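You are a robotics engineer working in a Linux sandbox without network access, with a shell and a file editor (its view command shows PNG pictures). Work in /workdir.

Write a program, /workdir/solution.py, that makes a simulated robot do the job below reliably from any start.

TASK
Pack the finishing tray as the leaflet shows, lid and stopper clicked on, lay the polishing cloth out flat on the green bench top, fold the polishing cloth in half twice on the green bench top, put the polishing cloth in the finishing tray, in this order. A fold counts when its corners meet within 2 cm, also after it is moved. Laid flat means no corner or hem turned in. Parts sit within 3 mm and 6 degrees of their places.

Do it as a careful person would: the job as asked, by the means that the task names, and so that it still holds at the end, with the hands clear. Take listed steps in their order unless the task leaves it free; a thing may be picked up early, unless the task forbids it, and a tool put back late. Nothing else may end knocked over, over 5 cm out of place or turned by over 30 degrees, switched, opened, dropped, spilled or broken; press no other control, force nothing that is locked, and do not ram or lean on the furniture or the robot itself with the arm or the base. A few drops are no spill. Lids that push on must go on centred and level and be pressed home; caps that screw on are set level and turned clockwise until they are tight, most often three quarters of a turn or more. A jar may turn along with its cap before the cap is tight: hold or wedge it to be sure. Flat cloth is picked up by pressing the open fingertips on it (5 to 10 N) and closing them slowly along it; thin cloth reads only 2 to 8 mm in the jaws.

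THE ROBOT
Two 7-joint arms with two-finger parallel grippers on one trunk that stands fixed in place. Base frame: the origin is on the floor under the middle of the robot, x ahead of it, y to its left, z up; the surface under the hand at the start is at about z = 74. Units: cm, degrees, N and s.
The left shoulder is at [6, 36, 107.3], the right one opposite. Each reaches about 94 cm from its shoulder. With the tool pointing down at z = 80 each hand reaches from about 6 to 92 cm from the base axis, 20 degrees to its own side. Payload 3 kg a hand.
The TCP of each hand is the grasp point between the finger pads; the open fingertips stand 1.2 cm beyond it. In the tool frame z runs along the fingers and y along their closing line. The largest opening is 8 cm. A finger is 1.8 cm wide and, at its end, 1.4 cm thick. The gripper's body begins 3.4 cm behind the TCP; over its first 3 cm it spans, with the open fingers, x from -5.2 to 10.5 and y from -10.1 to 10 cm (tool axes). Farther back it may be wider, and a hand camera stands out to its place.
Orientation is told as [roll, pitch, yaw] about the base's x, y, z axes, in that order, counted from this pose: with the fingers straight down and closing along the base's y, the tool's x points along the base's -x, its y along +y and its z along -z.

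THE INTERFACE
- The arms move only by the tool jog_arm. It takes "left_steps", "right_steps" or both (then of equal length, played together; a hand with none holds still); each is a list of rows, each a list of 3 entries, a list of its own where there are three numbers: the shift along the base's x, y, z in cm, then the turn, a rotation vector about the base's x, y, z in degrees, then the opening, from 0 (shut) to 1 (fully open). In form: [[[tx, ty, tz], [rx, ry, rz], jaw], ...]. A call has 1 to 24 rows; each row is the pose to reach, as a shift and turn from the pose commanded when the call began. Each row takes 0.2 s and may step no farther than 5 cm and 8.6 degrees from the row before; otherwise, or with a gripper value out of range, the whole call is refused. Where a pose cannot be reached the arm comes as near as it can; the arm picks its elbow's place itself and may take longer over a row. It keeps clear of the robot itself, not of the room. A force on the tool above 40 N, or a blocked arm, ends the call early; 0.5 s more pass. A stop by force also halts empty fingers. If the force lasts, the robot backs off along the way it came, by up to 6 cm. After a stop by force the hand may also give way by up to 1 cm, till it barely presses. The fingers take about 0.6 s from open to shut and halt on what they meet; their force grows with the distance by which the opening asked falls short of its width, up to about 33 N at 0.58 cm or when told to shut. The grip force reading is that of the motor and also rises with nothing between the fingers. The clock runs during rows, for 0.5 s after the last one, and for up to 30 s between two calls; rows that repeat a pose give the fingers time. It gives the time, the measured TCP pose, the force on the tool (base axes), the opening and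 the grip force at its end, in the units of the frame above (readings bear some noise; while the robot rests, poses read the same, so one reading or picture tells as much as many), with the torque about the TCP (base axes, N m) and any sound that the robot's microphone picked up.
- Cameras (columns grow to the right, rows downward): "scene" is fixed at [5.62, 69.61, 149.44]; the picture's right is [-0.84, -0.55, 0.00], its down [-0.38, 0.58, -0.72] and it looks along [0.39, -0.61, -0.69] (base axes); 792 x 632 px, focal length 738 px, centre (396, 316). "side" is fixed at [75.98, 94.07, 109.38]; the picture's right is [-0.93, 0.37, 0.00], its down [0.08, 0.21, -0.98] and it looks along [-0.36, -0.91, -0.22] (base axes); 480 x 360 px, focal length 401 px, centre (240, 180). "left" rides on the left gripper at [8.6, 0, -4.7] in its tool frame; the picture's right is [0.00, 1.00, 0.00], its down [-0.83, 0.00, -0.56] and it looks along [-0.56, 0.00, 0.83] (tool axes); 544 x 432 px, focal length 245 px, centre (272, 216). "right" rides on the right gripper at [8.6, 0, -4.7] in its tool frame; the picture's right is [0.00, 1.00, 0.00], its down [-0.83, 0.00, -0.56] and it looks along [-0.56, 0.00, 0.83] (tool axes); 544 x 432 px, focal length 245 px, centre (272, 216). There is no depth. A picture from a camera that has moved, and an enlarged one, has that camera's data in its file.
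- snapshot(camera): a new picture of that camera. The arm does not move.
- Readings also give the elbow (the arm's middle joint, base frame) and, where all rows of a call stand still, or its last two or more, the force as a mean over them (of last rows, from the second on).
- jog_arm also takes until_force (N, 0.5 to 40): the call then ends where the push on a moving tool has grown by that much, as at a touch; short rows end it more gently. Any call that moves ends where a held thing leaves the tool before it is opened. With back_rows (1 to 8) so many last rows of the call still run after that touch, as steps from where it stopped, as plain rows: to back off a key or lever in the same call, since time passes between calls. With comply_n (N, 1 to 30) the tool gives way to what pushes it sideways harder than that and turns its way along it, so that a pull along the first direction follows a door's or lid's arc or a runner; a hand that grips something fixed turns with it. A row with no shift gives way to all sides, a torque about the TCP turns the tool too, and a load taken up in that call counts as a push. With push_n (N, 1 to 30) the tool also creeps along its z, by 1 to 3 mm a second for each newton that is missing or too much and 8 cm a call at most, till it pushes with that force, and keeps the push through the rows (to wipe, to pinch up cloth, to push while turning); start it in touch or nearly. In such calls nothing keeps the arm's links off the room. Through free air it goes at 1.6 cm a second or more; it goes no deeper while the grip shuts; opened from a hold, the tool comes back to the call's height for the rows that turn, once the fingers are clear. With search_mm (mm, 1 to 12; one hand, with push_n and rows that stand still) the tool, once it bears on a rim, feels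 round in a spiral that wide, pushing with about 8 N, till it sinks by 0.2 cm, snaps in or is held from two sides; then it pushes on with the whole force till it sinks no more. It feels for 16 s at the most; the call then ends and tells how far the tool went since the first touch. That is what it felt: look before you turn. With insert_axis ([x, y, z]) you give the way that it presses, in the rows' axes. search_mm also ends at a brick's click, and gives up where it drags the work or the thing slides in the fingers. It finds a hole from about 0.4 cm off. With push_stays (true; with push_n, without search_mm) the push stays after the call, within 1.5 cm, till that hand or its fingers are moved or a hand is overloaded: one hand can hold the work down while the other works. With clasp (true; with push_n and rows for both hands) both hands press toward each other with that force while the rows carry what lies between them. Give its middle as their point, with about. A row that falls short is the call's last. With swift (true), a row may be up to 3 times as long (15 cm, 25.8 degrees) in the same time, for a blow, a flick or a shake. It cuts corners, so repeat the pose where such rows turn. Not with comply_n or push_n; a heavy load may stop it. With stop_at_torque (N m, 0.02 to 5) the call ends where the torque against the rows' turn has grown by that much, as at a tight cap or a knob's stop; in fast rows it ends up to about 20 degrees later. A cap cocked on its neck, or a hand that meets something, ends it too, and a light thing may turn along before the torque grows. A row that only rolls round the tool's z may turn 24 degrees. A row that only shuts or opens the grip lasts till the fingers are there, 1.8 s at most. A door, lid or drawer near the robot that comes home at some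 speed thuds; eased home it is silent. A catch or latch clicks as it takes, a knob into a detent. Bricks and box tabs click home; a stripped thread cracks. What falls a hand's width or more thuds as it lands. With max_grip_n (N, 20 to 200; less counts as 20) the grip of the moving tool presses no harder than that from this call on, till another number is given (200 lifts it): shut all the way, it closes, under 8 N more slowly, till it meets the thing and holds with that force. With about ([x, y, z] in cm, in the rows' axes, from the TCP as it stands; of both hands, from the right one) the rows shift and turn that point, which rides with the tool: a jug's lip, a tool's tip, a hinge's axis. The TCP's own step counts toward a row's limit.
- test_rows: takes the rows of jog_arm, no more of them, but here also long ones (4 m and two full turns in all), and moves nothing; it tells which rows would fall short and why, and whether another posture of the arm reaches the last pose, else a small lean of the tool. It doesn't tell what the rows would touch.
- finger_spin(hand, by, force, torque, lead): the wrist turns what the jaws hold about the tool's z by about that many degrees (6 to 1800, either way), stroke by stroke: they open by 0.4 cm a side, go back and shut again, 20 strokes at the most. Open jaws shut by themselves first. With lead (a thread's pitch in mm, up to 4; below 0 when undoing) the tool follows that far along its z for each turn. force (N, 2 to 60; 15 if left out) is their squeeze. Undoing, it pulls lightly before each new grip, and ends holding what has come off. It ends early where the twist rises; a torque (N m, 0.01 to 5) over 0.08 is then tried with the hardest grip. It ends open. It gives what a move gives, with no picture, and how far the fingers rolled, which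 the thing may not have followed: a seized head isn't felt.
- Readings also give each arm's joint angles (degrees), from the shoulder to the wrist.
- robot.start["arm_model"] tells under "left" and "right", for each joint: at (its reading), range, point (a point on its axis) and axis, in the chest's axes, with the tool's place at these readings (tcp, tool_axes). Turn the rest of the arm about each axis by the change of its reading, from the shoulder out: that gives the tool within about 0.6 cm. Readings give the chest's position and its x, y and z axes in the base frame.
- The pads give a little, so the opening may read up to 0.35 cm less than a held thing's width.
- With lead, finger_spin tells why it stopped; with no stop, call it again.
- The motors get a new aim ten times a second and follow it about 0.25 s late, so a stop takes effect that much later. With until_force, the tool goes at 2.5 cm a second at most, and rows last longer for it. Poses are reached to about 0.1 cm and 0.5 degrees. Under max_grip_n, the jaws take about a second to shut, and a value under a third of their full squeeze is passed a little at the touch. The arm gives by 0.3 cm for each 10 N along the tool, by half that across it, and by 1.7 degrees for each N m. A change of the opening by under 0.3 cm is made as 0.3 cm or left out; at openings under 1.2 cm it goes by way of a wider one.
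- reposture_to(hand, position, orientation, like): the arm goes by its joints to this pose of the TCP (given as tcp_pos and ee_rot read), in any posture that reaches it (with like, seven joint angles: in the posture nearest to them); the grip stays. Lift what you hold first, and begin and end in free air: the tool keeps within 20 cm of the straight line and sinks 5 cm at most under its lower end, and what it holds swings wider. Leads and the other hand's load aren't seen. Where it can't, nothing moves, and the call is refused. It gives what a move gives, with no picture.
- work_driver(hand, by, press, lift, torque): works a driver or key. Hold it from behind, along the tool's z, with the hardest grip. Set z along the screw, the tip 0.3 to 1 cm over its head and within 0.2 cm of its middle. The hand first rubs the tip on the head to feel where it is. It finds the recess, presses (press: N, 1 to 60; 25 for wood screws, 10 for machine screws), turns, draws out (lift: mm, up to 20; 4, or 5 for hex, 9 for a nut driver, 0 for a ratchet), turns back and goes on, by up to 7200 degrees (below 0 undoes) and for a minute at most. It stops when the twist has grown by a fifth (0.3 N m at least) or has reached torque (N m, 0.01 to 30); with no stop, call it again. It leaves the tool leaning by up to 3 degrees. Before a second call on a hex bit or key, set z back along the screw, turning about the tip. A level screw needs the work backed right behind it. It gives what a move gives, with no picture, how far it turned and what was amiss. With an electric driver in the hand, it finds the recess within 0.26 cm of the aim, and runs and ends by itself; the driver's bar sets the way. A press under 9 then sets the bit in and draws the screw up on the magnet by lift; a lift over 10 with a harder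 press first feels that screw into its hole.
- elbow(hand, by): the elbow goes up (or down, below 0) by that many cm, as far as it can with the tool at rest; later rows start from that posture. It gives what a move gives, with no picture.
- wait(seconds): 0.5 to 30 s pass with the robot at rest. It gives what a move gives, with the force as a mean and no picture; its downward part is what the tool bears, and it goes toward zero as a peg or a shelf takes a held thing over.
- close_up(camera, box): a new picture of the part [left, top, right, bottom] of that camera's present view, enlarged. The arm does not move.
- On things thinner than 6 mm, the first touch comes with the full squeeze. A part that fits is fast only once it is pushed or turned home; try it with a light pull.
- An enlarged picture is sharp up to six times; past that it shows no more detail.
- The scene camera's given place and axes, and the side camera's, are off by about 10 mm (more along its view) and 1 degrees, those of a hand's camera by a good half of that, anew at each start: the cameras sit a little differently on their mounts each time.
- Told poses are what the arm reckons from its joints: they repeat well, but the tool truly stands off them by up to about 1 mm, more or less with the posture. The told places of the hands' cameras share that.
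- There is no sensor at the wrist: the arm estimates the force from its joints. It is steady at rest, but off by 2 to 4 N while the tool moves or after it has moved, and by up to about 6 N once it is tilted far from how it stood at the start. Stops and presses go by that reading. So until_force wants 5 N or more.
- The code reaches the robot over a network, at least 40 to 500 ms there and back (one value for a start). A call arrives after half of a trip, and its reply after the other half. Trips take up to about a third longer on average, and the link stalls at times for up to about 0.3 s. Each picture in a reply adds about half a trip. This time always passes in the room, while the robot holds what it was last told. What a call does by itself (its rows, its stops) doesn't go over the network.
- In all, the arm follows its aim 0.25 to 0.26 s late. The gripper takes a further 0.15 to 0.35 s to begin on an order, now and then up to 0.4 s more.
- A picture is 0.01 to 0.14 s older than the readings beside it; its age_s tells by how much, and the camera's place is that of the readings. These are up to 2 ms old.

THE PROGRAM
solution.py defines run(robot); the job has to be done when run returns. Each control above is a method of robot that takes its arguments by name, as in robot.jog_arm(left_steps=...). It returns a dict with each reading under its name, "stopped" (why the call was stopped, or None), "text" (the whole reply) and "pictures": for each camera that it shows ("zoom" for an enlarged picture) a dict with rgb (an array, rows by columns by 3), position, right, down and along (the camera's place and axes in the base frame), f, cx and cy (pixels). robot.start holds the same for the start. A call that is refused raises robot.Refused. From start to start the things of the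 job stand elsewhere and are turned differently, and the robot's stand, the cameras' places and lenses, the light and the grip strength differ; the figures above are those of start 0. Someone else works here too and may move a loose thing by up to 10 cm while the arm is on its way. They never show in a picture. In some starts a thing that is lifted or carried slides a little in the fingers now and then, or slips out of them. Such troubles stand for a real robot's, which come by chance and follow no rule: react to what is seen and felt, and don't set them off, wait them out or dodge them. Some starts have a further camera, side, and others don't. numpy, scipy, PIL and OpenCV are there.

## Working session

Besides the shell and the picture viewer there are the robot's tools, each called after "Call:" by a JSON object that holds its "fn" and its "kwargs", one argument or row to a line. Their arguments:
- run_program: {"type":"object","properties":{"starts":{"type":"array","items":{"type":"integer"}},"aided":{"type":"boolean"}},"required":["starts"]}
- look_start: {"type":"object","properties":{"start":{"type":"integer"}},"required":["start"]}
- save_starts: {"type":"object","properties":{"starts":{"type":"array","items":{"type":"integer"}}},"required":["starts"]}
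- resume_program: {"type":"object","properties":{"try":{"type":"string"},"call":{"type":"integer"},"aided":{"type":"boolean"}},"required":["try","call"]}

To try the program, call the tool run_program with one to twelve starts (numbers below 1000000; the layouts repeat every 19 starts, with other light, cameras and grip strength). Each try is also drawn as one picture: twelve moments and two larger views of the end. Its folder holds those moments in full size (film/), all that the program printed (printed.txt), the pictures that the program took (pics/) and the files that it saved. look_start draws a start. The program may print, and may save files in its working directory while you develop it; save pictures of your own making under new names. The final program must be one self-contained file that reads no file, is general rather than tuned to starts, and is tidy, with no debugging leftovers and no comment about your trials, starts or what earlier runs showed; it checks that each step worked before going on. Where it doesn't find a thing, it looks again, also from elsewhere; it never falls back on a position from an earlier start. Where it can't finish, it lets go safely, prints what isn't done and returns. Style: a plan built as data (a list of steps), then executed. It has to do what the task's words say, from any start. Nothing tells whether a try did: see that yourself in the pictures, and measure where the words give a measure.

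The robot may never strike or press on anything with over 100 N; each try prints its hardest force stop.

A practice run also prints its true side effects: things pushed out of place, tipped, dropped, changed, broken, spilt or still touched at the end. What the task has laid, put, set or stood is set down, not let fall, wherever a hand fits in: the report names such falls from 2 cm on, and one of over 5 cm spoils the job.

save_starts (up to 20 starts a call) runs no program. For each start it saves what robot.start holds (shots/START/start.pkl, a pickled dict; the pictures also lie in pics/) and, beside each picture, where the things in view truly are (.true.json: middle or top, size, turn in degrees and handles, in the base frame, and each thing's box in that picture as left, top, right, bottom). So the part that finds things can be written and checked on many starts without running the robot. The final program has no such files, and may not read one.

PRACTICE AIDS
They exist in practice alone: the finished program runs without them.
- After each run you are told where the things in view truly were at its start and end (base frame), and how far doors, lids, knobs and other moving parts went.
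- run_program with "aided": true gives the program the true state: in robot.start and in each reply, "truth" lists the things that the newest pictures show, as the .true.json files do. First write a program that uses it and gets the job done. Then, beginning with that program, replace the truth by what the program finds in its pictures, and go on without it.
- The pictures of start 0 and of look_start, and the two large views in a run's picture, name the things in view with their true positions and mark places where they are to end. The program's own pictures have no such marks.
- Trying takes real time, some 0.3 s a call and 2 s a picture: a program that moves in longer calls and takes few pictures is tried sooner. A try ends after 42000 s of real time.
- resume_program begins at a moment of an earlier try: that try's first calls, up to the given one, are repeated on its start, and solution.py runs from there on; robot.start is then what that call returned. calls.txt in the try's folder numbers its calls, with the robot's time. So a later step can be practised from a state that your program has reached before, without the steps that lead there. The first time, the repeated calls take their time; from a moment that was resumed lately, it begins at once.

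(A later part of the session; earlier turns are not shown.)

View /workdir/v/scenes0.png

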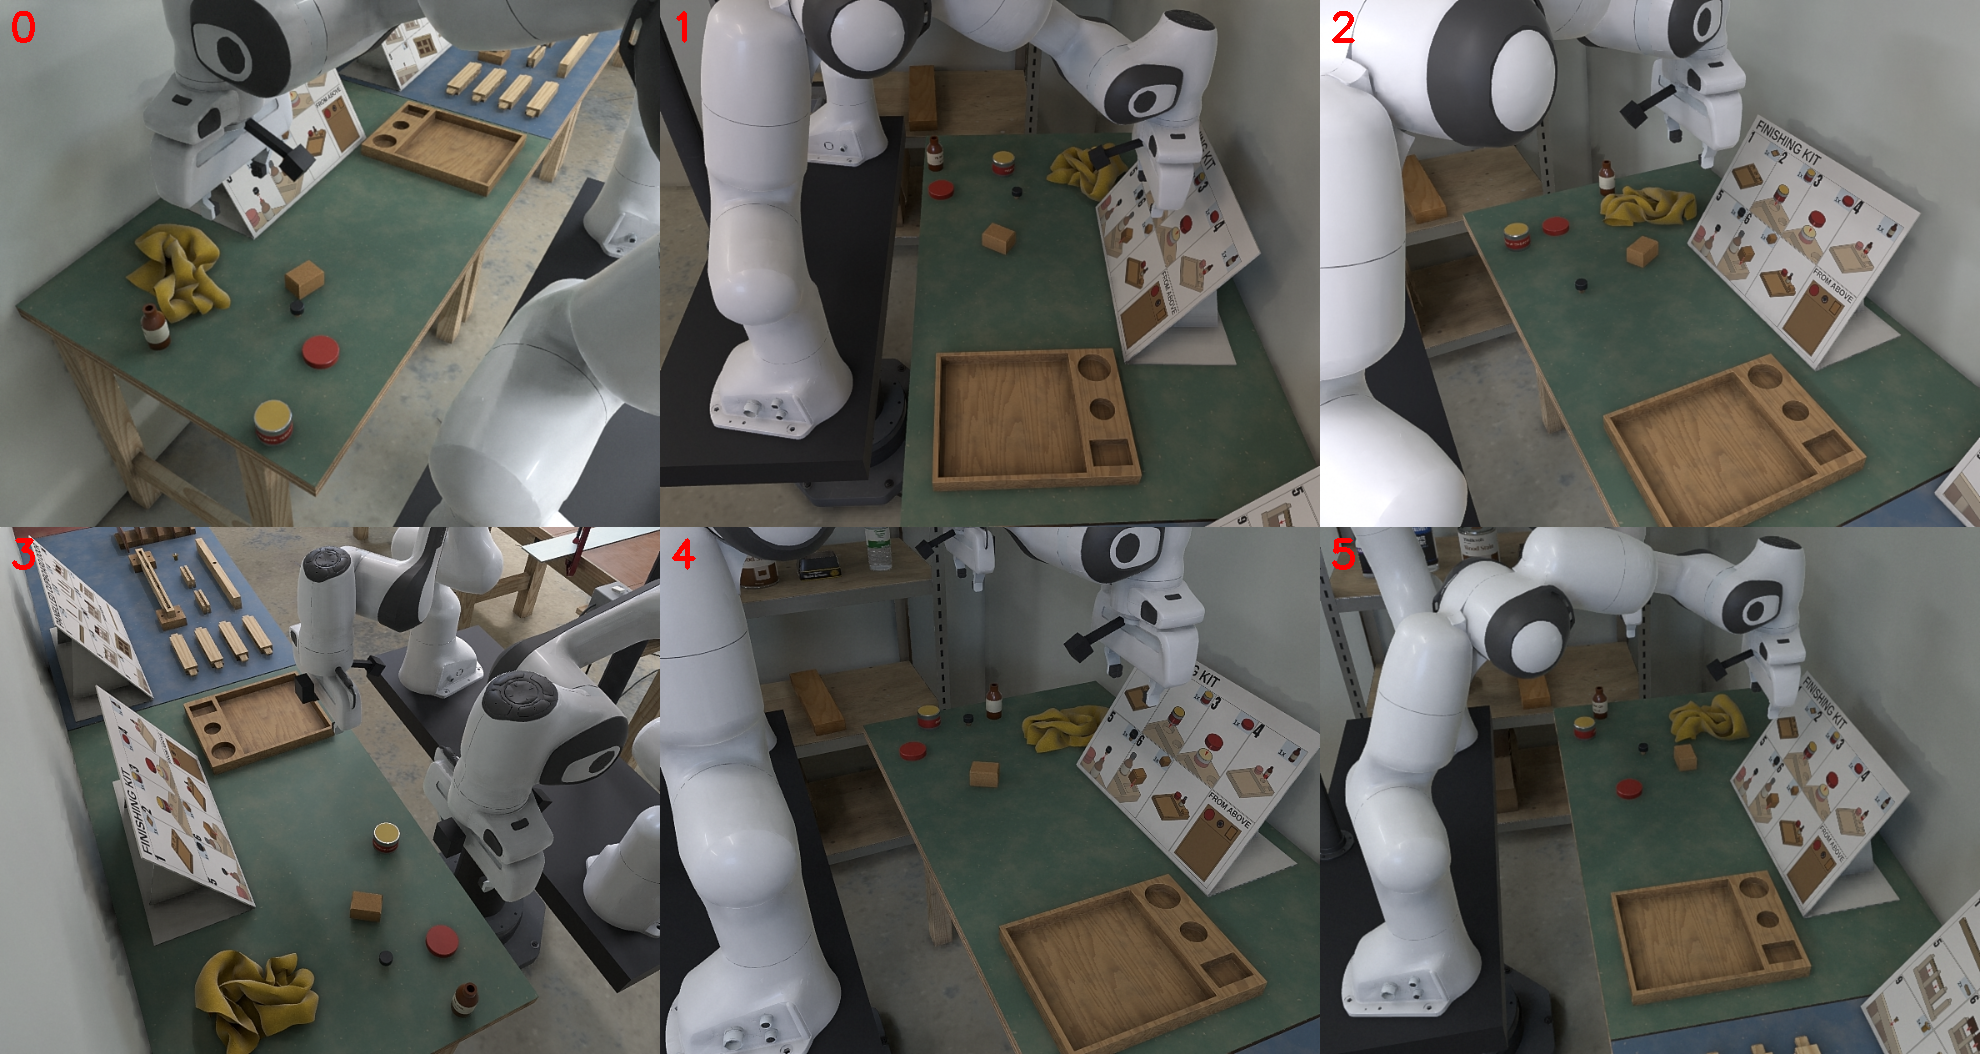

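View /workdir/v/scenes1.png

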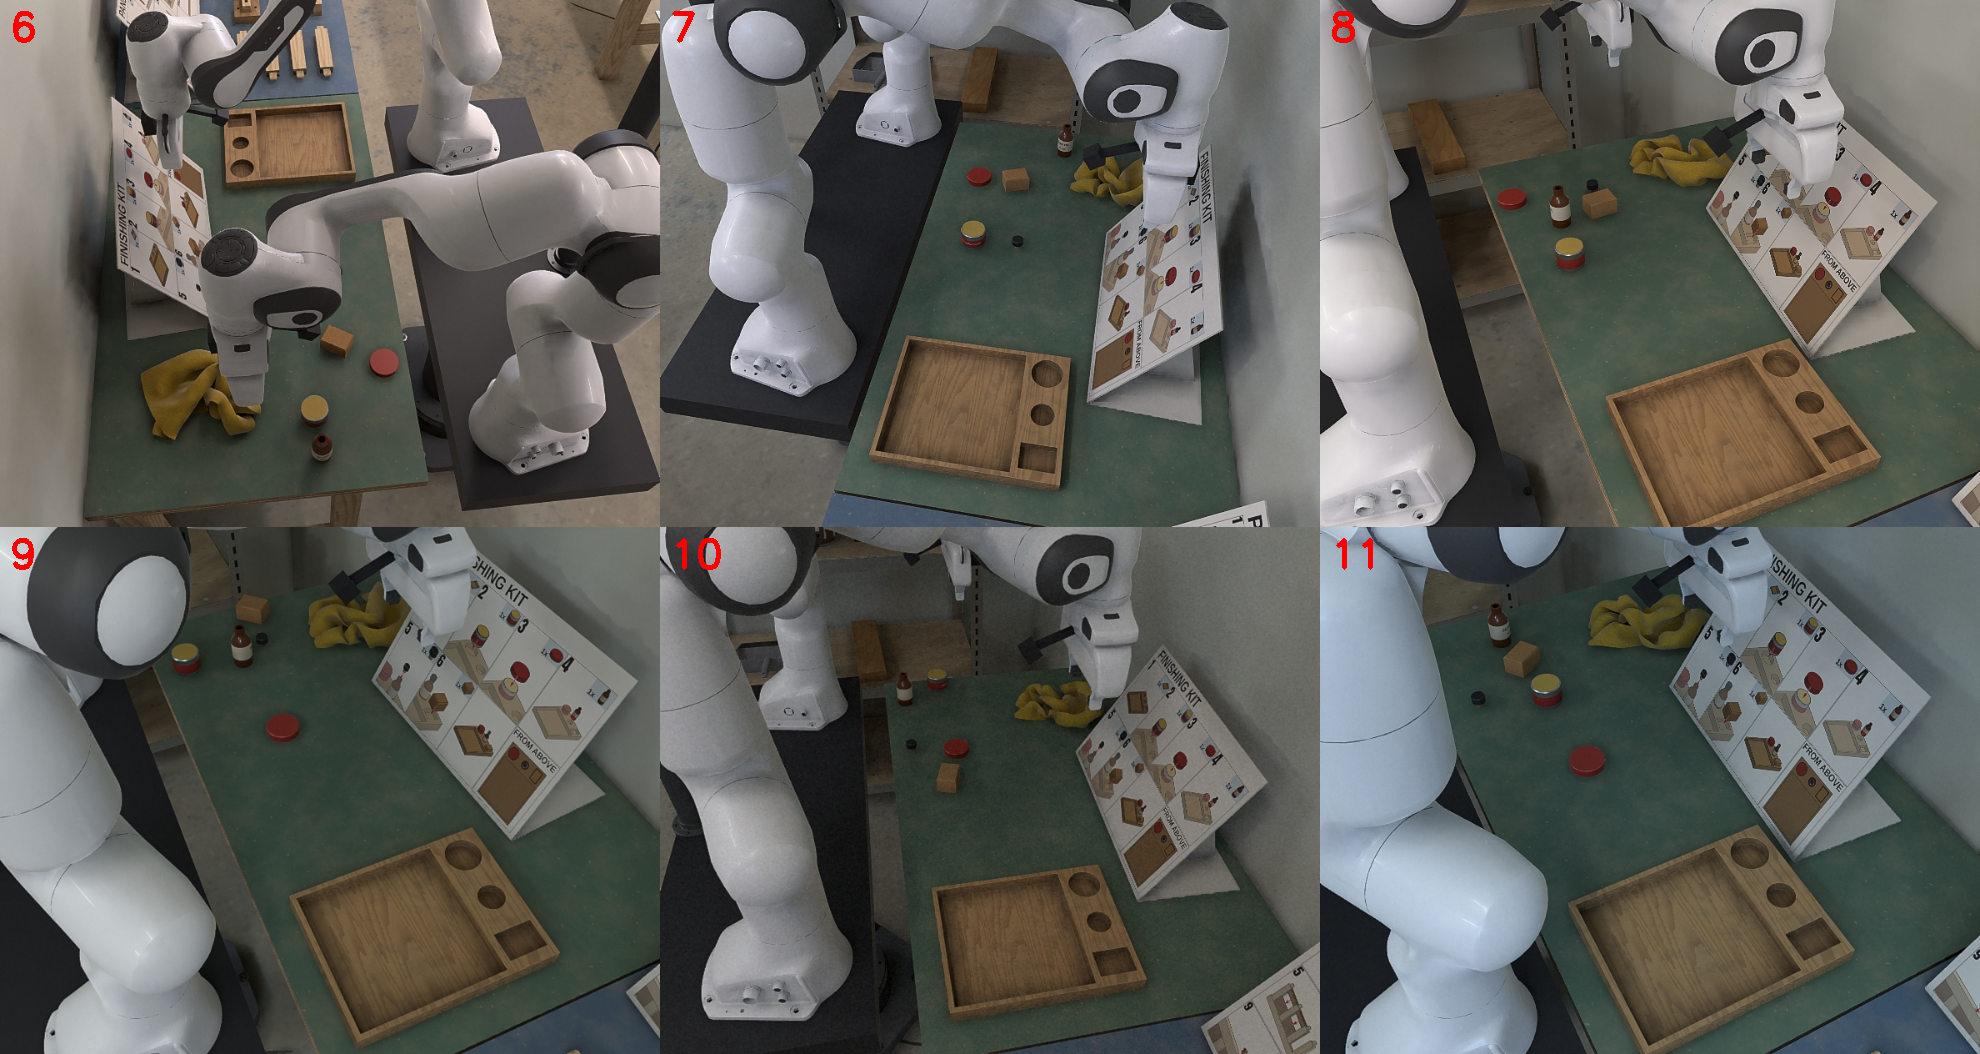

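View /workdir/v/scenes2.png

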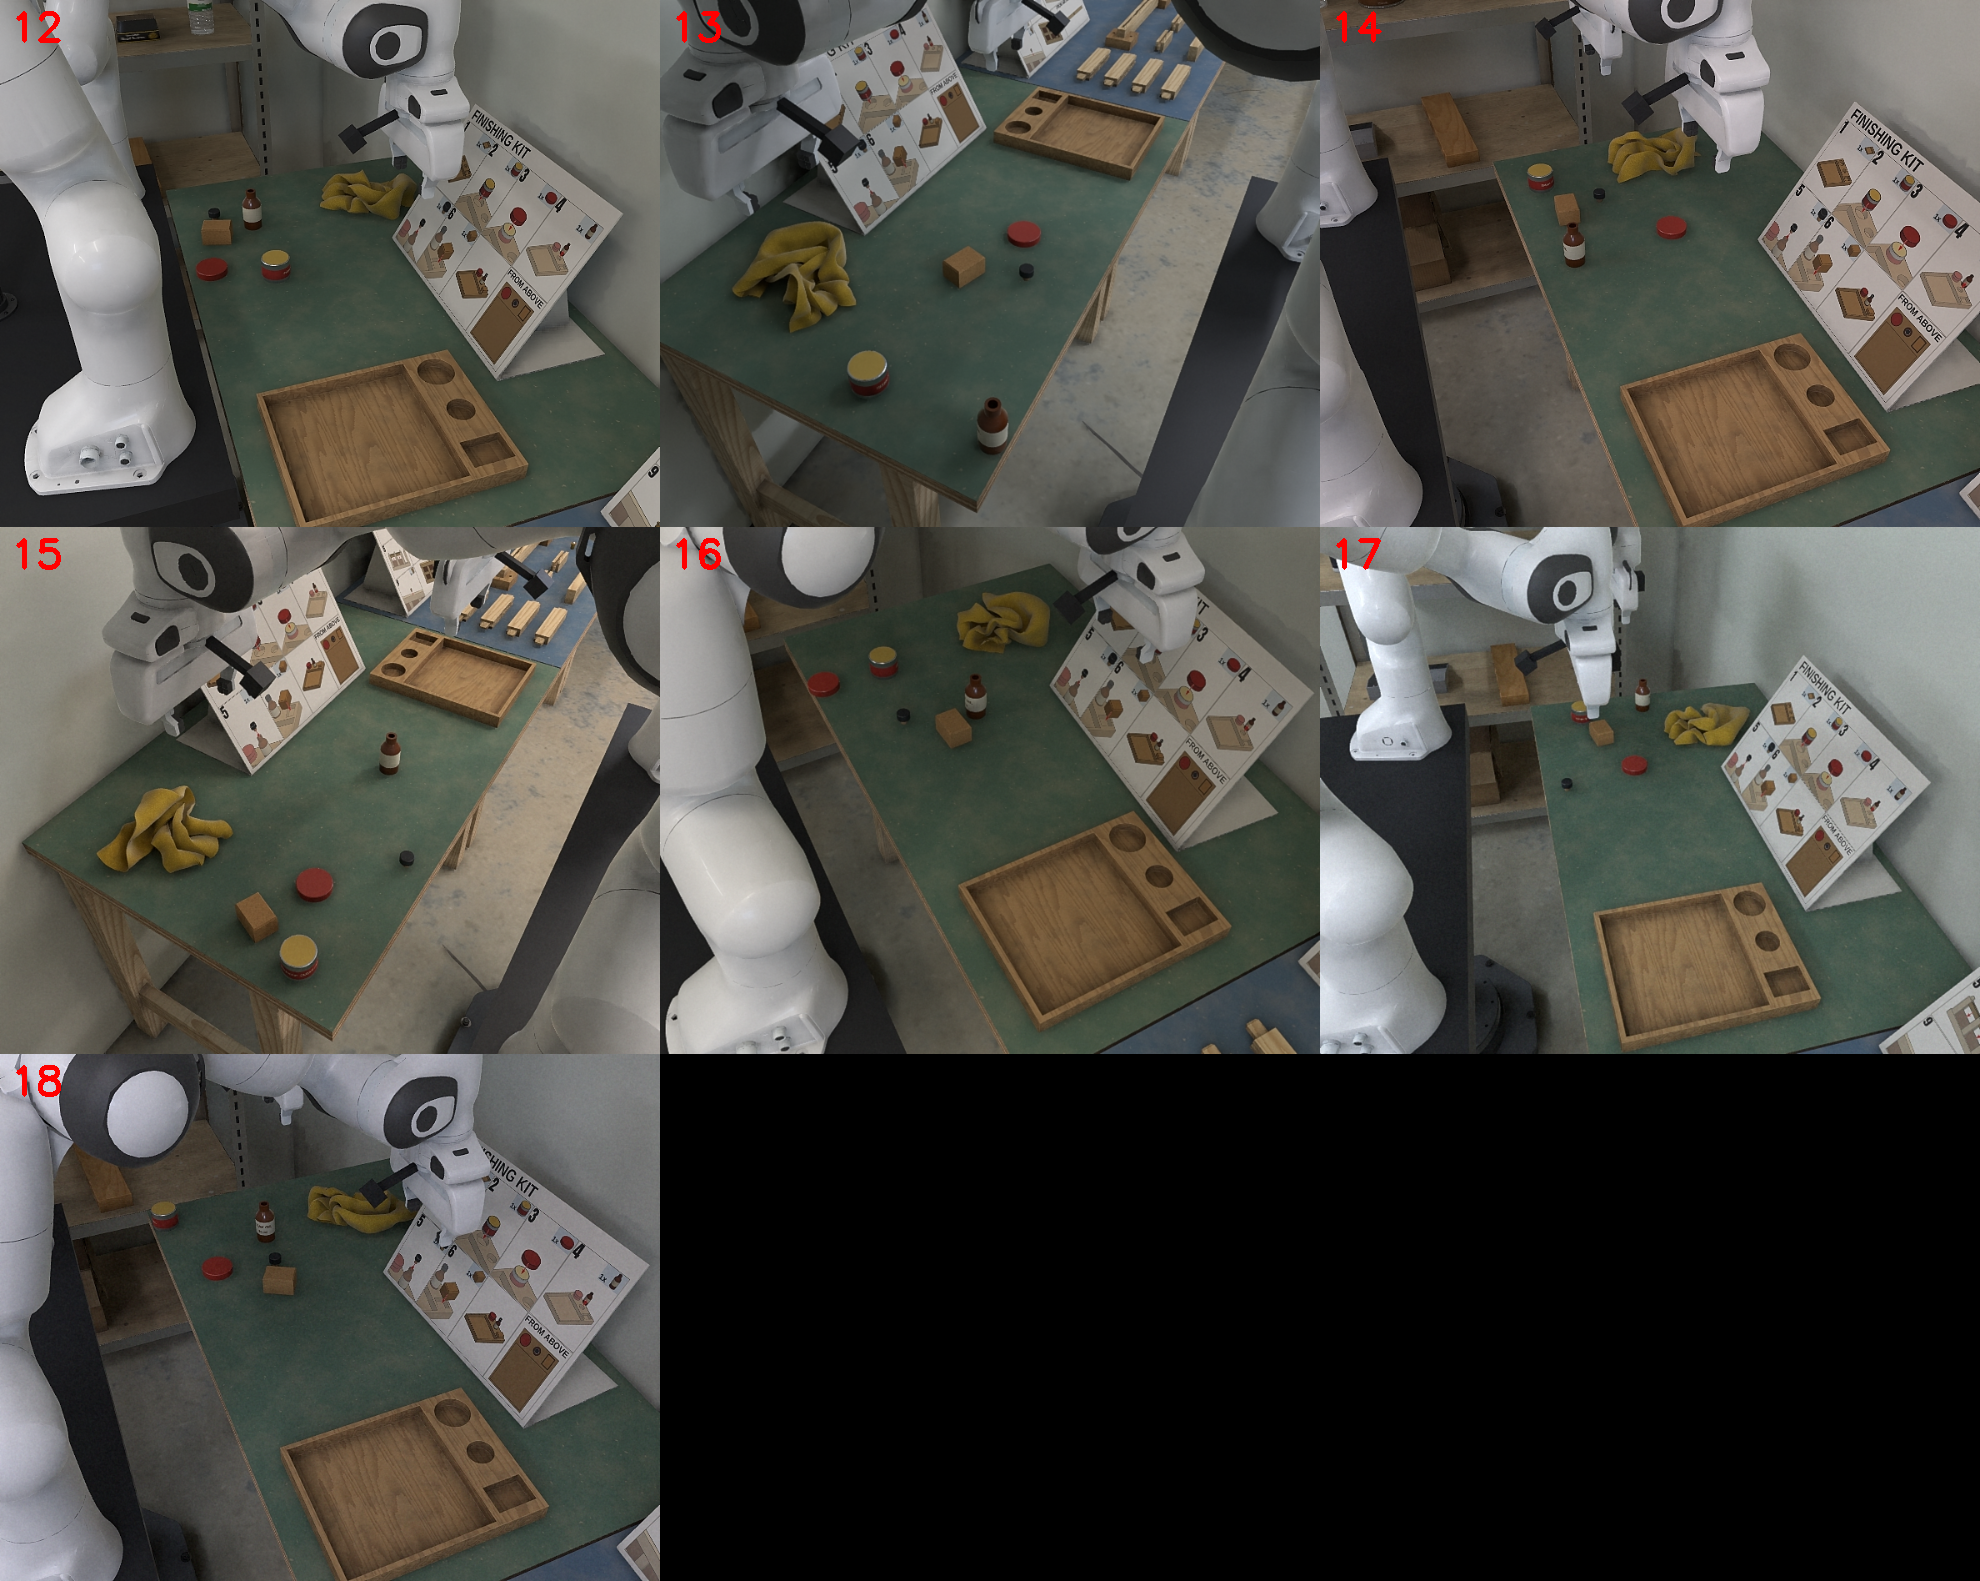

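```bash
cd /workdir; python3 -c "
import pickle,json,glob
for i in range(19):
    s=pickle.load(open(f'shots/{i}/start.pkl','rb'))
    print('==',i,list(s['pictures']),s['left_tcp_pos'],s['right_tcp_pos'],s['pictures']['scene']['position'],s['pictures']['scene']['f'],s['pictures']['left']['f'],s['pictures']['left']['rgb'].shape)
    T={}
    for f in glob.glob(f'shots/{i}/pics/*.true.json'):
        for t in json.load(open(f))['things']:
            t.pop('box',None); T[t['name']+('T' if 'top' in t else '')]=t
    for k in sorted(T):
        t=T[k]
        if 'cloth' in k: print('  ',k,t['centre'],t['own_corners'],t['lies_open'],t['top_z'])
        else: print('  ',k,t.get('centre',t.get('top')),t['size'],t['yaw'],t.get('tilt',''))
"
```

```text
== 0 ['scene', 'right', 'left', 'side'] [45.99, 27.28, 108.39] [57.79, -15.99, 108.41] [  5.62  69.61 149.44] 737.8 244.7 (432, 544, 3)
   bottle stopper [46.8, 15.8, 75.2] [2.4, 2.4, 2.4] 102.0 0
   cork rubbing block [49.5, 9.6, 75.8] [4.0, 5.6, 3.6] -16.0 0
   finishing tray [47.0, -43.0, 75.4] [23.0, 30.0, 2.8] -90.0 0
   finishing trayT [43.5, -43.0, 74.6] [21.4, 21.4] -90.0 
   green bench topT [58.5, -10.0, 74.0] [97.6, 60.0] -90.0 
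   leaflet [74.0, -16.7, 87.3] [42.0, 19.3, 26.5] -91.0 0
   polishing cloth [69.9, 19.3, 75.8] [[64.9, 27.5, 74.2], [57.7, 20.6, 74.1], [79.7, 15.6, 74.1], [72.0, 25.3, 74.1]] 0.27 80.2
   teak oil bottle [62.5, 32.5, 78.1] [3.7, 3.7, 8.2] 125.0 0
   wax tin [37.1, 35.8, 76.0] [5.2, 5.2, 4.0] -122.0 0
   wax tin lid [39.0, 20.8, 74.6] [5.8, 5.8, 1.3] 173.0 0
== 1 ['scene', 'right', 'left', 'side'] [45.73, 29.57, 107.25] [62.7, -16.31, 98.53] [ 32.74 -94.99 160.72] 735.0 244.7 (432, 544, 3)
   bottle stopper [43.8, 13.6, 75.2] [2.4, 2.4, 2.4] -78.0 0
   cork rubbing block [39.0, -2.0, 75.8] [4.0, 5.6, 3.6] -123.0 0
   finishing tray [42.0, -43.0, 75.4] [23.0, 30.0, 2.8] -90.0 0
   finishing trayT [38.5, -43.0, 74.6] [21.4, 21.4] -90.0 
   green bench topT [53.5, -10.0, 74.0] [97.6, 60.0] -90.0 
   leaflet [69.6, -12.4, 87.3] [42.0, 19.3, 26.5] -93.0 0
   polishing cloth [61.5, 20.0, 76.1] [[58.6, 26.5, 74.1], [51.3, 20.2, 74.1], [69.9, 16.6, 74.1], [68.8, 29.0, 74.4]] 0.24 81.3
   teak oil bottle [25.4, 25.8, 78.1] [3.7, 3.7, 8.2] 57.0 0
   wax tin [41.3, 23.8, 76.0] [5.2, 5.2, 4.0] 84.0 0
   wax tin lid [26.8, 16.2, 74.6] [5.8, 5.8, 1.3] -153.0 0
== 2 ['scene', 'right', 'left', 'side'] [45.14, 44.77, 99.95] [59.17, -0.46, 108.78] [ 14.48 -77.69 150.36] 777.3 244.7 (432, 544, 3)
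   bottle stopper [46.2, 15.9, 75.2] [2.4, 2.4, 2.4] -52.0 0
   cork rubbing block [61.5, 20.6, 75.8] [4.0, 5.6, 3.6] 120.0 0
   finishing tray [52.0, -28.0, 75.4] [23.0, 30.0, 2.8] -90.0 0
   finishing trayT [48.5, -28.0, 74.6] [21.4, 21.4] -90.0 
   green bench topT [63.5, 5.0, 74.0] [97.6, 60.0] -90.0 
   leaflet [82.1, 0.1, 87.3] [42.0, 19.3, 26.5] -89.0 0
   polishing cloth [70.7, 36.4, 75.8] [[63.7, 42.3, 74.1], [58.7, 35.1, 75.8], [78.6, 32.0, 74.0], [72.4, 45.9, 74.1]] 0.24 79.7
   teak oil bottle [66.0, 49.0, 78.1] [3.7, 3.7, 8.2] 96.0 0
   wax tin [40.1, 36.7, 76.0] [5.2, 5.2, 4.0] -25.0 0
   wax tin lid [49.4, 39.3, 74.6] [5.8, 5.8, 1.3] -59.0 0
== 3 ['scene', 'right', 'left', 'side'] [45.2, 30.95, 106.99] [47.86, -8.22, 101.75] [ 80.68  63.05 172.38] 701.5 244.7 (432, 544, 3)
   bottle stopper [53.4, 28.2, 75.2] [2.4, 2.4, 2.4] 14.0 0
   cork rubbing block [51.9, 17.8, 75.8] [4.0, 5.6, 3.6] -124.0 0
   finishing tray [52.0, -38.0, 75.4] [23.0, 30.0, 2.8] -90.0 0
   finishing trayT [48.5, -38.0, 74.6] [21.4, 21.4] -90.0 
   green bench topT [63.5, -5.0, 74.0] [97.6, 60.0] -90.0 
   leaflet [79.2, -12.7, 87.3] [42.0, 19.3, 26.5] -92.0 0
   polishing cloth [76.8, 24.9, 76.0] [[70.1, 29.3, 74.1], [67.7, 19.9, 74.3], [84.4, 24.3, 74.2], [84.1, 32.9, 74.7]] 0.23 80.7
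   teak oil bottle [45.6, 40.6, 78.1] [3.7, 3.7, 8.2] 82.0 0
   wax tin [41.2, 6.1, 76.0] [5.2, 5.2, 4.0] 160.0 0
   wax tin lid [42.4, 29.3, 74.6] [5.8, 5.8, 1.3] 56.0 0
== 4 ['scene', 'right', 'left', 'side'] [57.5, 29.05, 106.83] [61.04, -27.58, 108.21] [ 10.91 -96.49 149.67] 764.7 244.7 (432, 544, 3)
   bottle stopper [55.4, 25.5, 75.2] [2.4, 2.4, 2.4] 103.0 0
   cork rubbing block [50.4, 2.7, 75.8] [4.0, 5.6, 3.6] -119.0 0
   finishing tray [52.0, -48.0, 75.4] [23.0, 30.0, 2.8] -90.0 0
   finishing trayT [48.5, -48.0, 74.6] [21.4, 21.4] -90.0 
   green bench topT [63.5, -15.0, 74.0] [97.6, 60.0] -90.0 
   leaflet [80.6, -20.0, 87.3] [42.0, 19.3, 26.5] -88.0 0
   polishing cloth [75.5, 12.7, 75.8] [[68.7, 18.2, 74.1], [64.8, 8.3, 74.3], [86.6, 14.8, 74.3], [83.4, 20.5, 74.1]] 0.25 79.4
   teak oil bottle [62.5, 27.2, 78.1] [3.7, 3.7, 8.2] 109.0 0
   wax tin [46.9, 28.8, 76.0] [5.2, 5.2, 4.0] 95.0 0
   wax tin lid [39.9, 18.5, 74.6] [5.8, 5.8, 1.3] -78.0 0
== 5 ['scene', 'right', 'left', 'side'] [50.55, 32.31, 102.13] [68.45, -11.62, 105.78] [  26.76 -120.64  173.45] 868.2 244.7 (432, 544, 3)
   bottle stopper [51.8, 19.8, 75.2] [2.4, 2.4, 2.4] -143.0 0
   cork rubbing block [60.6, 13.8, 75.8] [4.0, 5.6, 3.6] -179.0 0
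   finishing tray [52.0, -38.0, 75.4] [23.0, 30.0, 2.8] -90.0 0
   finishing trayT [48.5, -38.0, 74.6] [21.4, 21.4] -90.0 
   green bench topT [63.5, -5.0, 74.0] [97.6, 60.0] -90.0 
   leaflet [79.3, -15.7, 87.3] [42.0, 19.3, 26.5] -88.0 0
   polishing cloth [70.0, 27.8, 75.9] [[64.5, 33.4, 74.1], [60.4, 22.6, 74.3], [79.7, 29.7, 74.1], [71.3, 38.3, 74.1]] 0.23 80.9
   teak oil bottle [44.2, 38.5, 78.1] [3.7, 3.7, 8.2] -37.0 0
   wax tin [39.2, 30.2, 76.0] [5.2, 5.2, 4.0] 126.0 0
   wax tin lid [46.0, 6.1, 74.6] [5.8, 5.8, 1.3] 65.0 0
== 6 ['scene', 'right', 'left', 'side'] [52.02, 31.69, 106.11] [64.32, -17.96, 99.98] [ 46.87  81.49 207.81] 868.2 244.7 (432, 544, 3)
   bottle stopper [34.4, -0.7, 75.2] [2.4, 2.4, 2.4] -55.0 0
   cork rubbing block [36.2, 15.8, 75.8] [4.0, 5.6, 3.6] 59.0 0
   finishing tray [42.0, -38.0, 75.4] [23.0, 30.0, 2.8] -90.0 0
   finishing trayT [38.5, -38.0, 74.6] [21.4, 21.4] -90.0 
   green bench topT [53.5, -5.0, 74.0] [97.6, 60.0] -90.0 
   leaflet [70.4, -11.2, 87.3] [42.0, 19.3, 26.5] -85.0 0
   polishing cloth [62.4, 24.0, 75.8] [[57.7, 31.0, 74.1], [51.3, 23.1, 76.1], [71.3, 23.6, 74.1], [70.9, 31.0, 74.1]] 0.27 80.3
   teak oil bottle [41.4, 37.8, 78.1] [3.7, 3.7, 8.2] 163.0 0
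   wax tin [42.0, 30.2, 76.0] [5.2, 5.2, 4.0] -71.0 0
   wax tin lid [27.3, 20.9, 74.6] [5.8, 5.8, 1.3] -173.0 0
== 7 ['scene', 'right', 'left', 'side'] [50.01, 20.68, 108.77] [60.19, -20.28, 105.75] [ 47.02 -89.79 164.85] 698.9 244.7 (432, 544, 3)
   bottle stopper [38.8, -3.5, 75.2] [2.4, 2.4, 2.4] 30.0 0
   cork rubbing block [35.7, 16.3, 75.8] [4.0, 5.6, 3.6] -70.0 0
   finishing tray [37.0, -43.0, 75.4] [23.0, 30.0, 2.8] -90.0 0
   finishing trayT [33.5, -43.0, 74.6] [21.4, 21.4] -90.0 
   green bench topT [48.5, -10.0, 74.0] [97.6, 60.0] -90.0 
   leaflet [66.1, -18.1, 87.3] [42.0, 19.3, 26.5] -93.0 0
   polishing cloth [60.0, 20.0, 75.9] [[54.3, 25.5, 74.1], [48.6, 17.0, 74.4], [67.7, 13.7, 74.1], [64.4, 28.4, 74.1]] 0.25 80.7
   teak oil bottle [46.2, 30.6, 78.1] [3.7, 3.7, 8.2] -26.0 0
   wax tin [29.3, -3.5, 76.0] [5.2, 5.2, 4.0] -31.0 0
   wax tin lid [26.8, 17.4, 74.6] [5.8, 5.8, 1.3] 5.0 0
== 8 ['scene', 'right', 'left', 'side'] [51.7, 17.15, 103.79] [60.96, -27.91, 102.2] [ 13.73 -97.69 155.86] 823.7 244.7 (432, 544, 3)
   bottle stopper [47.7, 16.9, 75.2] [2.4, 2.4, 2.4] -2.0 0
   cork rubbing block [46.9, 9.8, 75.8] [4.0, 5.6, 3.6] 96.0 0
   finishing tray [47.0, -48.0, 75.4] [23.0, 30.0, 2.8] -90.0 0
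   finishing trayT [43.5, -48.0, 74.6] [21.4, 21.4] -90.0 
   green bench topT [58.5, -15.0, 74.0] [97.6, 60.0] -90.0 
   leaflet [74.7, -19.3, 87.3] [42.0, 19.3, 26.5] -93.0 0
   polishing cloth [68.0, 18.8, 75.9] [[63.3, 26.2, 74.1], [57.4, 18.8, 75.1], [77.2, 16.1, 74.1], [75.6, 26.0, 74.1]] 0.25 79.8
   teak oil bottle [38.7, 8.9, 78.1] [3.7, 3.7, 8.2] -121.0 0
   wax tin [36.8, -3.3, 76.0] [5.2, 5.2, 4.0] -159.0 0
   wax tin lid [31.6, 19.7, 74.6] [5.8, 5.8, 1.3] -105.0 0
== 9 ['scene', 'right', 'left', 'side'] [48.4, 40.77, 102.1] [51.34, -11.5, 107.76] [ 11.74 -79.27 165.63] 868.2 244.7 (432, 544, 3)
   bottle stopper [43.7, 30.6, 75.2] [2.4, 2.4, 2.4] 179.0 0
   cork rubbing block [45.3, 40.1, 75.8] [4.0, 5.6, 3.6] 45.0 0
   finishing tray [42.0, -38.0, 75.4] [23.0, 30.0, 2.8] -90.0 0
   finishing trayT [38.5, -38.0, 74.6] [21.4, 21.4] -90.0 
   green bench topT [53.5, -5.0, 74.0] [97.6, 60.0] -90.0 
   leaflet [70.1, -8.0, 87.3] [42.0, 19.3, 26.5] -85.0 0
   polishing cloth [64.7, 28.2, 75.8] [[58.7, 34.5, 74.1], [53.0, 25.5, 74.3], [73.7, 25.6, 74.1], [68.7, 37.8, 74.1]] 0.3 79.3
   teak oil bottle [38.7, 27.4, 78.1] [3.7, 3.7, 8.2] 94.0 0
   wax tin [28.3, 30.2, 76.0] [5.2, 5.2, 4.0] 157.0 0
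   wax tin lid [39.0, 7.1, 74.6] [5.8, 5.8, 1.3] 135.0 0
== 10 ['scene', 'right', 'left', 'side'] [40.77, 33.72, 104.06] [53.95, -15.8, 108.09] [ 24.37 -87.3  156.37] 698.8 244.7 (432, 544, 3)
   bottle stopper [27.2, 15.5, 75.2] [2.4, 2.4, 2.4] 50.0 0
   cork rubbing block [33.9, 2.5, 75.8] [4.0, 5.6, 3.6] 162.0 0
   finishing tray [42.0, -38.0, 75.4] [23.0, 30.0, 2.8] -90.0 0
   finishing trayT [38.5, -38.0, 74.6] [21.4, 21.4] -90.0 
   green bench topT [53.5, -5.0, 74.0] [97.6, 60.0] -90.0 
   leaflet [72.4, -13.3, 87.3] [42.0, 19.3, 26.5] -92.0 0
   polishing cloth [64.7, 24.9, 76.0] [[59.7, 30.5, 74.1], [53.0, 23.3, 74.5], [71.5, 25.0, 74.1], [72.9, 33.8, 74.1]] 0.25 80.1
   teak oil bottle [27.4, 34.9, 78.1] [3.7, 3.7, 8.2] 171.0 0
   wax tin [36.2, 40.7, 76.0] [5.2, 5.2, 4.0] 96.0 0
   wax tin lid [37.2, 13.6, 74.6] [5.8, 5.8, 1.3] -70.0 0
== 11 ['scene', 'right', 'left', 'side'] [45.6, 33.17, 107.83] [52.29, -7.96, 101.18] [  6.35 -77.75 160.05] 868.2 244.7 (432, 544, 3)
   bottle stopper [24.4, 19.5, 75.2] [2.4, 2.4, 2.4] -44.0 0
   cork rubbing block [34.9, 26.1, 75.8] [4.0, 5.6, 3.6] -53.0 0
   finishing tray [37.0, -38.0, 75.4] [23.0, 30.0, 2.8] -90.0 0
   finishing trayT [33.5, -38.0, 74.6] [21.4, 21.4] -90.0 
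   green bench topT [48.5, -5.0, 74.0] [97.6, 60.0] -90.0 
   leaflet [64.7, -12.7, 87.3] [42.0, 19.3, 26.5] -93.0 0
   polishing cloth [60.5, 25.8, 76.0] [[54.6, 33.9, 74.1], [47.8, 25.2, 75.2], [70.7, 24.0, 74.1], [64.3, 33.4, 74.1]] 0.25 80.7
   teak oil bottle [33.9, 34.9, 78.1] [3.7, 3.7, 8.2] 60.0 0
   wax tin [35.5, 15.5, 76.0] [5.2, 5.2, 4.0] 169.0 0
   wax tin lid [35.6, -1.7, 74.6] [5.8, 5.8, 1.3] 20.0 0
== 12 ['scene', 'right', 'left', 'side'] [62.27, 19.38, 101.31] [48.83, -26.41, 102.34] [   9.84 -106.18  146.36] 815.8 244.7 (432, 544, 3)
   bottle stopper [25.7, 18.1, 75.2] [2.4, 2.4, 2.4] 164.0 0
   cork rubbing block [24.9, 10.2, 75.8] [4.0, 5.6, 3.6] -106.0 0
   finishing tray [37.0, -48.0, 75.4] [23.0, 30.0, 2.8] -90.0 0
   finishing trayT [33.5, -48.0, 74.6] [21.4, 21.4] -90.0 
   green bench topT [48.5, -15.0, 74.0] [97.6, 60.0] -90.0 
   leaflet [67.1, -21.7, 87.3] [42.0, 19.3, 26.5] -91.0 0
   polishing cloth [59.1, 15.1, 75.9] [[54.6, 22.0, 74.1], [48.0, 15.9, 74.6], [68.3, 9.9, 74.1], [66.8, 23.0, 74.1]] 0.24 80.0
   teak oil bottle [32.7, 13.3, 78.1] [3.7, 3.7, 8.2] -168.0 0
   wax tin [32.9, -5.3, 76.0] [5.2, 5.2, 4.0] 95.0 0
   wax tin lid [21.8, -0.5, 74.6] [5.8, 5.8, 1.3] -54.0 0
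== 13 ['scene', 'right', 'left', 'side'] [60.32, 26.76, 105.74] [60.47, -28.0, 98.38] [ 14.    66.41 144.24] 743.7 244.7 (432, 544, 3)
   bottle stopper [43.3, -2.0, 75.2] [2.4, 2.4, 2.4] -146.0 0
   cork rubbing block [52.6, 1.8, 75.8] [4.0, 5.6, 3.6] -19.0 0
   finishing tray [52.0, -48.0, 75.4] [23.0, 30.0, 2.8] -90.0 0
   finishing trayT [48.5, -48.0, 74.6] [21.4, 21.4] -90.0 
   green bench topT [63.5, -15.0, 74.0] [97.6, 60.0] -90.0 
   leaflet [81.3, -20.0, 87.3] [42.0, 19.3, 26.5] -93.0 0
   polishing cloth [74.9, 14.7, 76.0] [[69.1, 24.8, 74.3], [64.1, 15.5, 74.1], [82.9, 13.3, 74.1], [81.3, 21.9, 74.1]] 0.25 81.2
   teak oil bottle [34.5, 27.0, 78.1] [3.7, 3.7, 8.2] 100.0 0
   wax tin [53.4, 26.7, 76.0] [5.2, 5.2, 4.0] -42.0 0
   wax tin lid [48.2, -11.5, 74.6] [5.8, 5.8, 1.3] -151.0 0
== 14 ['scene', 'right', 'left', 'side'] [57.85, 25.14, 100.84] [57.13, -23.29, 109.2] [ 21.99 -91.41 153.7 ] 818.4 244.7 (432, 544, 3)
   bottle stopper [54.8, 17.4, 75.2] [2.4, 2.4, 2.4] 38.0 0
   cork rubbing block [47.2, 14.4, 75.8] [4.0, 5.6, 3.6] -6.0 0
   finishing tray [57.0, -43.0, 75.4] [23.0, 30.0, 2.8] -90.0 0
   finishing trayT [53.5, -43.0, 74.6] [21.4, 21.4] -90.0 
   green bench topT [68.5, -10.0, 74.0] [97.6, 60.0] -90.0 
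   leaflet [87.3, -27.1, 87.3] [42.0, 19.3, 26.5] -92.0 0
   polishing cloth [71.0, 27.2, 76.1] [[65.1, 31.7, 74.1], [60.6, 22.1, 74.1], [81.2, 25.7, 74.3], [74.6, 36.9, 74.1]] 0.23 80.5
   teak oil bottle [44.7, 0.8, 78.1] [3.7, 3.7, 8.2] -115.0 0
   wax tin [45.1, 26.6, 76.0] [5.2, 5.2, 4.0] 66.0 0
   wax tin lid [64.7, 3.3, 74.6] [5.8, 5.8, 1.3] -106.0 0
== 15 ['scene', 'right', 'left', 'side'] [59.11, 31.87, 108.67] [40.68, -5.47, 108.64] [ 13.23  74.53 152.52] 729.3 244.7 (432, 544, 3)
   bottle stopper [36.8, 14.9, 75.2] [2.4, 2.4, 2.4] 166.0 0
   cork rubbing block [50.7, 36.7, 75.8] [4.0, 5.6, 3.6] 67.0 0
   finishing trayT [48.5, -38.0, 74.6] [21.4, 21.4] -90.0 
   green bench topT [63.5, -5.0, 74.0] [97.6, 60.0] -90.0 
   polishing cloth [74.2, 30.5, 76.1] [[69.4, 34.1, 74.1], [64.6, 24.9, 74.9], [81.4, 27.8, 74.8], [79.1, 40.5, 74.1]] 0.2 81.1
   teak oil bottle [50.1, -4.0, 78.1] [3.7, 3.7, 8.2] -3.0 0
   wax tin [41.6, 39.0, 76.0] [5.2, 5.2, 4.0] -139.0 0
   wax tin lid [47.1, 26.5, 74.6] [5.8, 5.8, 1.3] -29.0 0
== 16 ['scene', 'right', 'left', 'side'] [63.68, 24.75, 105.48] [61.21, -22.94, 104.59] [  8.11 -85.8  162.28] 868.2 244.7 (432, 544, 3)
   bottle stopper [39.3, 5.8, 75.2] [2.4, 2.4, 2.4] -41.0 0
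   cork rubbing block [45.7, -1.2, 75.8] [4.0, 5.6, 3.6] -177.0 0
   finishing tray [47.0, -43.0, 75.4] [23.0, 30.0, 2.8] -90.0 0
   finishing trayT [43.5, -43.0, 74.6] [21.4, 21.4] -90.0 
   green bench topT [58.5, -10.0, 74.0] [97.6, 60.0] -90.0 
   leaflet [75.5, -19.2, 87.3] [42.0, 19.3, 26.5] -94.0 0
   polishing cloth [68.3, 22.1, 76.0] [[62.3, 25.0, 74.1], [61.0, 17.2, 76.3], [74.5, 25.9, 74.1], [72.0, 32.5, 74.1]] 0.24 80.2
   teak oil bottle [51.8, 2.2, 78.1] [3.7, 3.7, 8.2] -103.0 0
   wax tin [41.6, 20.6, 76.0] [5.2, 5.2, 4.0] 119.0 0
   wax tin lid [29.9, 21.5, 74.6] [5.8, 5.8, 1.3] -63.0 0
== 17 ['scene', 'right', 'left', 'side'] [55.8, 40.85, 99.72] [40.69, -5.15, 105.44] [ 28.68 -87.55 154.82] 701.2 244.7 (432, 544, 3)
   bottle stopper [37.4, 9.3, 75.2] [2.4, 2.4, 2.4] 148.0 0
   cork rubbing block [47.9, 26.5, 75.8] [4.0, 5.6, 3.6] 11.0 0
   finishing trayT [48.5, -38.0, 74.6] [21.4, 21.4] -90.0 
   green bench topT [63.5, -5.0, 74.0] [97.6, 60.0] -90.0 
   polishing cloth [74.0, 25.0, 75.9] [[66.6, 28.8, 74.1], [64.4, 19.2, 75.0], [84.4, 27.8, 74.1], [78.8, 35.4, 74.1]] 0.25 80.9
   teak oil bottle [60.7, 37.8, 78.1] [3.7, 3.7, 8.2] 99.0 0
   wax tin [44.6, 35.7, 76.0] [5.2, 5.2, 4.0] 35.0 0
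   wax tin lid [53.1, 13.9, 74.6] [5.8, 5.8, 1.3] 95.0 0
== 18 ['scene', 'right', 'left', 'side'] [58.42, 27.05, 98.61] [65.97, -17.83, 99.94] [ 19.94 -91.12 159.42] 851.1 244.7 (432, 544, 3)
   bottle stopper [51.5, 11.6, 75.2] [2.4, 2.4, 2.4] -159.0 0
   cork rubbing block [50.2, 5.0, 75.8] [4.0, 5.6, 3.6] -119.0 0
   finishing tray [52.0, -43.0, 75.4] [23.0, 30.0, 2.8] -90.0 0
   finishing trayT [48.5, -43.0, 74.6] [21.4, 21.4] -90.0 
   green bench topT [63.5, -10.0, 74.0] [97.6, 60.0] -90.0 
   leaflet [80.8, -18.9, 87.3] [42.0, 19.3, 26.5] -86.0 0
   polishing cloth [73.1, 21.1, 75.9] [[66.5, 30.3, 74.1], [64.2, 19.9, 76.0], [82.4, 20.9, 74.1], [76.5, 29.2, 74.1]] 0.24 79.9
   teak oil bottle [52.9, 20.9, 78.1] [3.7, 3.7, 8.2] -36.0 0
   wax tin [35.2, 33.2, 76.0] [5.2, 5.2, 4.0] -132.0 0
   wax tin lid [40.8, 14.3, 74.6] [5.8, 5.8, 1.3] 51.0 0
```

```bash
cd /workdir; cat > solution.py <<'EOF'
import numpy as np, time
from scipy.spatial.transform import Rotation as Rot
def run(robot):
    r=robot.close_up(camera="scene", box=[420,130,730,450])
    print(r["text"]); print(r.keys()); print({k:{a:(b if a!='rgb' else b.shape) for a,b in p.items()} for k,p in r["pictures"].items()})
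    r=robot.close_up(camera="scene", box=[180,170,480,370])
    r=robot.close_up(camera="scene", box=[330,410,680,632])
    t=time.time()
    r=robot.jog_arm(right_steps=[[[-1.5*i,-3*i,-1*i],[0,0,0],1] for i in range(1,11)],left_steps=[[[0,-1*i,0],[0,0,0],1] for i in range(1,11)])
    print(time.time()-t, r["text"]); print(r.keys(), r["pictures"].keys()); print(r.get("truth"))
    t=time.time()
    r=robot.snapshot(camera="right"); print(time.time()-t, r["text"])
    r=robot.close_up(camera="right", box=[130,50,400,265])
    r=robot.snapshot(camera="left")
    r=robot.close_up(camera="left", box=[130,50,400,265])
    r=robot.test_rows(left_steps=[[[0,-70,-15],[0,0,0],1]]); print(r)
    r=robot.test_rows(right_steps=[[[0,70,-15],[0,0,0],1]]); print(r)
EOF
```

```text
(no output)
```

Call:
{"fn": "run_program", "kwargs": {
  "starts": [2],
  "aided": true
}}

```text
start 2: the program ran to its end; ended at 4 s after 10 calls; force stops 0; side effects: none; picture: runs/002_start2/film.png
truly, at the start (base frame, cm): wax tin middle [40.1, 36.7, 76.0], turned -25.0 degrees; teak oil bottle middle [66.0, 49.0, 78.1], turned 96.0 degrees; cork rubbing block middle [61.5, 20.6, 75.8], turned 120.0 degrees; wax tin lid middle [49.4, 39.3, 74.6], turned -59.0 degrees; bottle stopper middle [46.2, 15.9, 75.2], turned -52.0 degrees; polishing cloth middle [70.7, 36.4, 75.8], its own corners [[63.7, 42.3, 74.1], [58.7, 35.1, 75.8], [78.6, 32.0, 74.0], [72.4, 45.9, 74.1]], 24% lying open; green bench top top [63.5, 5.0, 74.0], turned -90.0 degrees; finishing tray top [48.5, -28.0, 74.6], turned -90.0 degrees; leaflet middle [82.1, 0.1, 87.3], turned -89.0 degrees; finishing tray middle [52.0, -28.0, 75.4], turned -90.0 degrees
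truly, at the end (base frame, cm): wax tin middle [40.1, 36.7, 76.0], turned -25.0 degrees; teak oil bottle middle [66.0, 49.0, 78.1], turned 96.0 degrees; cork rubbing block middle [61.5, 20.6, 75.8], turned 120.0 degrees; wax tin lid middle [49.4, 39.3, 74.6], turned -59.0 degrees; bottle stopper middle [46.2, 15.9, 75.2], turned -52.0 degrees; polishing cloth middle [70.7, 36.4, 75.8], its own corners [[63.7, 42.3, 74.1], [58.7, 35.1, 75.8], [78.6, 32.0, 74.0], [72.4, 45.9, 74.1]], 24% lying open; green bench top top [63.5, 5.0, 74.0], turned -90.0 degrees; finishing tray top [48.5, -28.0, 74.6], turned -90.0 degrees; finishing tray middle [52.0, -28.0, 75.4], turned -90.0 degrees; single groove rail middle [47.0, -60.5, 75.1], turned 0.0 degrees; single groove rail middle [40.0, -60.5, 75.1], turned 0.0 degrees; double groove rail middle [54.0, -60.5, 75.1], turned 0.0 degrees; double groove rail middle [61.0, -60.5, 75.1], turned 0.0 degrees
ail', 'centre': [54.0, -60.5, 75.1], 'size': [3.4, 2.2, 19.4], 'yaw': 0.0, 'tilt': 90, 'foot_top_z': [74.0, 76.2]}, {'name': 'double groove rail', 'centre': [61.0, -60.5, 75.1], 'size': [3.4, 2.2, 19.4], 'yaw': 0.0, 'tilt': 90, 'foot_top_z': [74.0, 76.2]}], 'pictures': {}}
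{'stopped': None, 'text': 'right hand would fall short: row 1 (row 1: the arm would meet the other arm; short by 20.3 cm and 0.0 degrees; no clear posture reaches the last pose from here)', 'right hand would fall short': 'row 1 (row 1: the arm would meet the other arm; short by 20.3 cm and 0.0 degrees; no clear posture reaches the last pose from here)', 'truth': [{'name': 'wax tin', 'centre': [40.1, 36.7, 76.0], 'size': [5.2, 5.2, 4.0], 'yaw': -25.0, 'tilt': 0, 'foot_top_z': [74.0, 78.0]}, {'name': 'teak oil bottle', 'centre': [66.0, 49.0, 78.1], 'size': [3.7, 3.7, 8.2], 'yaw': 96.0, 'tilt': 0, 'foot_top_z': [74.0, 82.2]}, {'name': 'cork rubbing block', 'centre': [61.5, 20.6, 75.8], 'size': [4.0, 5.6, 3.6], 'yaw': 120.0, 'tilt': 0, 'foot_top_z': [74.0, 77.6]}, {'name': 'wax tin lid', 'centre': [49.4, 39.3, 74.6], 'size': [5.8, 5.8, 1.3], 'yaw': -59.0, 'tilt': 0, 'foot_top_z': [74.0, 75.3]}, {'name': 'bottle stopper', 'centre': [46.2, 15.9, 75.2], 'size': [2.4, 2.4, 2.4], 'yaw': -52.0, 'tilt': 0, 'foot_top_z': [74.0, 76.4]}, {'name': 'polishing cloth', 'centre': [70.7, 36.4, 75.8], 'corners': [[80.8, 38.2, 74.1], [63.3, 44.0, 75.6], [58.7, 35.1, 75.8], [78.2, 29.2, 74.6]], 'top_z': 79.7, 'own_corners': [[63.7, 42.3, 74.1], [58.7, 35.1, 75.8], [78.6, 32.0, 74.0], [72.4, 45.9, 74.1]], 'lies_open': 0.24}, {'name': 'green bench top', 'top': [63.5, 5.0, 74.0], 'size': [97.6, 60.0], 'yaw': -90.0}, {'name': 'finishing tray', 'top': [48.5, -28.0, 74.6], 'size': [21.4, 21.4], 'yaw': -90.0}, {'name': 'finishing tray', 'centre': [52.0, -28.0, 75.4], 'size': [23.0, 30.0, 2.8], 'yaw': -90.0, 'tilt': 0, 'foot_top_z': [74.0, 76.8]}, {'name': 'single groove rail', 'centre': [47.0, -60.5, 75.1], 'size': [3.4, 2.2, 19.4], 'yaw': 0.0, 'tilt': 90, 'foot_top_z': [74.0, 76.2]}, {'name': 'single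 groove rail', 'centre': [40.0, -60.5, 75.1], 'size': [3.4, 2.2, 19.4], 'yaw': 0.0, 'tilt': 90, 'foot_top_z': [74.0, 76.2]}, {'name': 'double groove rail', 'centre': [54.0, -60.5, 75.1], 'size': [3.4, 2.2, 19.4], 'yaw': 0.0, 'tilt': 90, 'foot_top_z': [74.0, 76.2]}, {'name': 'double groove rail', 'centre': [61.0, -60.5, 75.1], 'size': [3.4, 2.2, 19.4], 'yaw': 0.0, 'tilt': 90, 'foot_top_z': [74.0, 76.2]}], 'pictures': {}}
```

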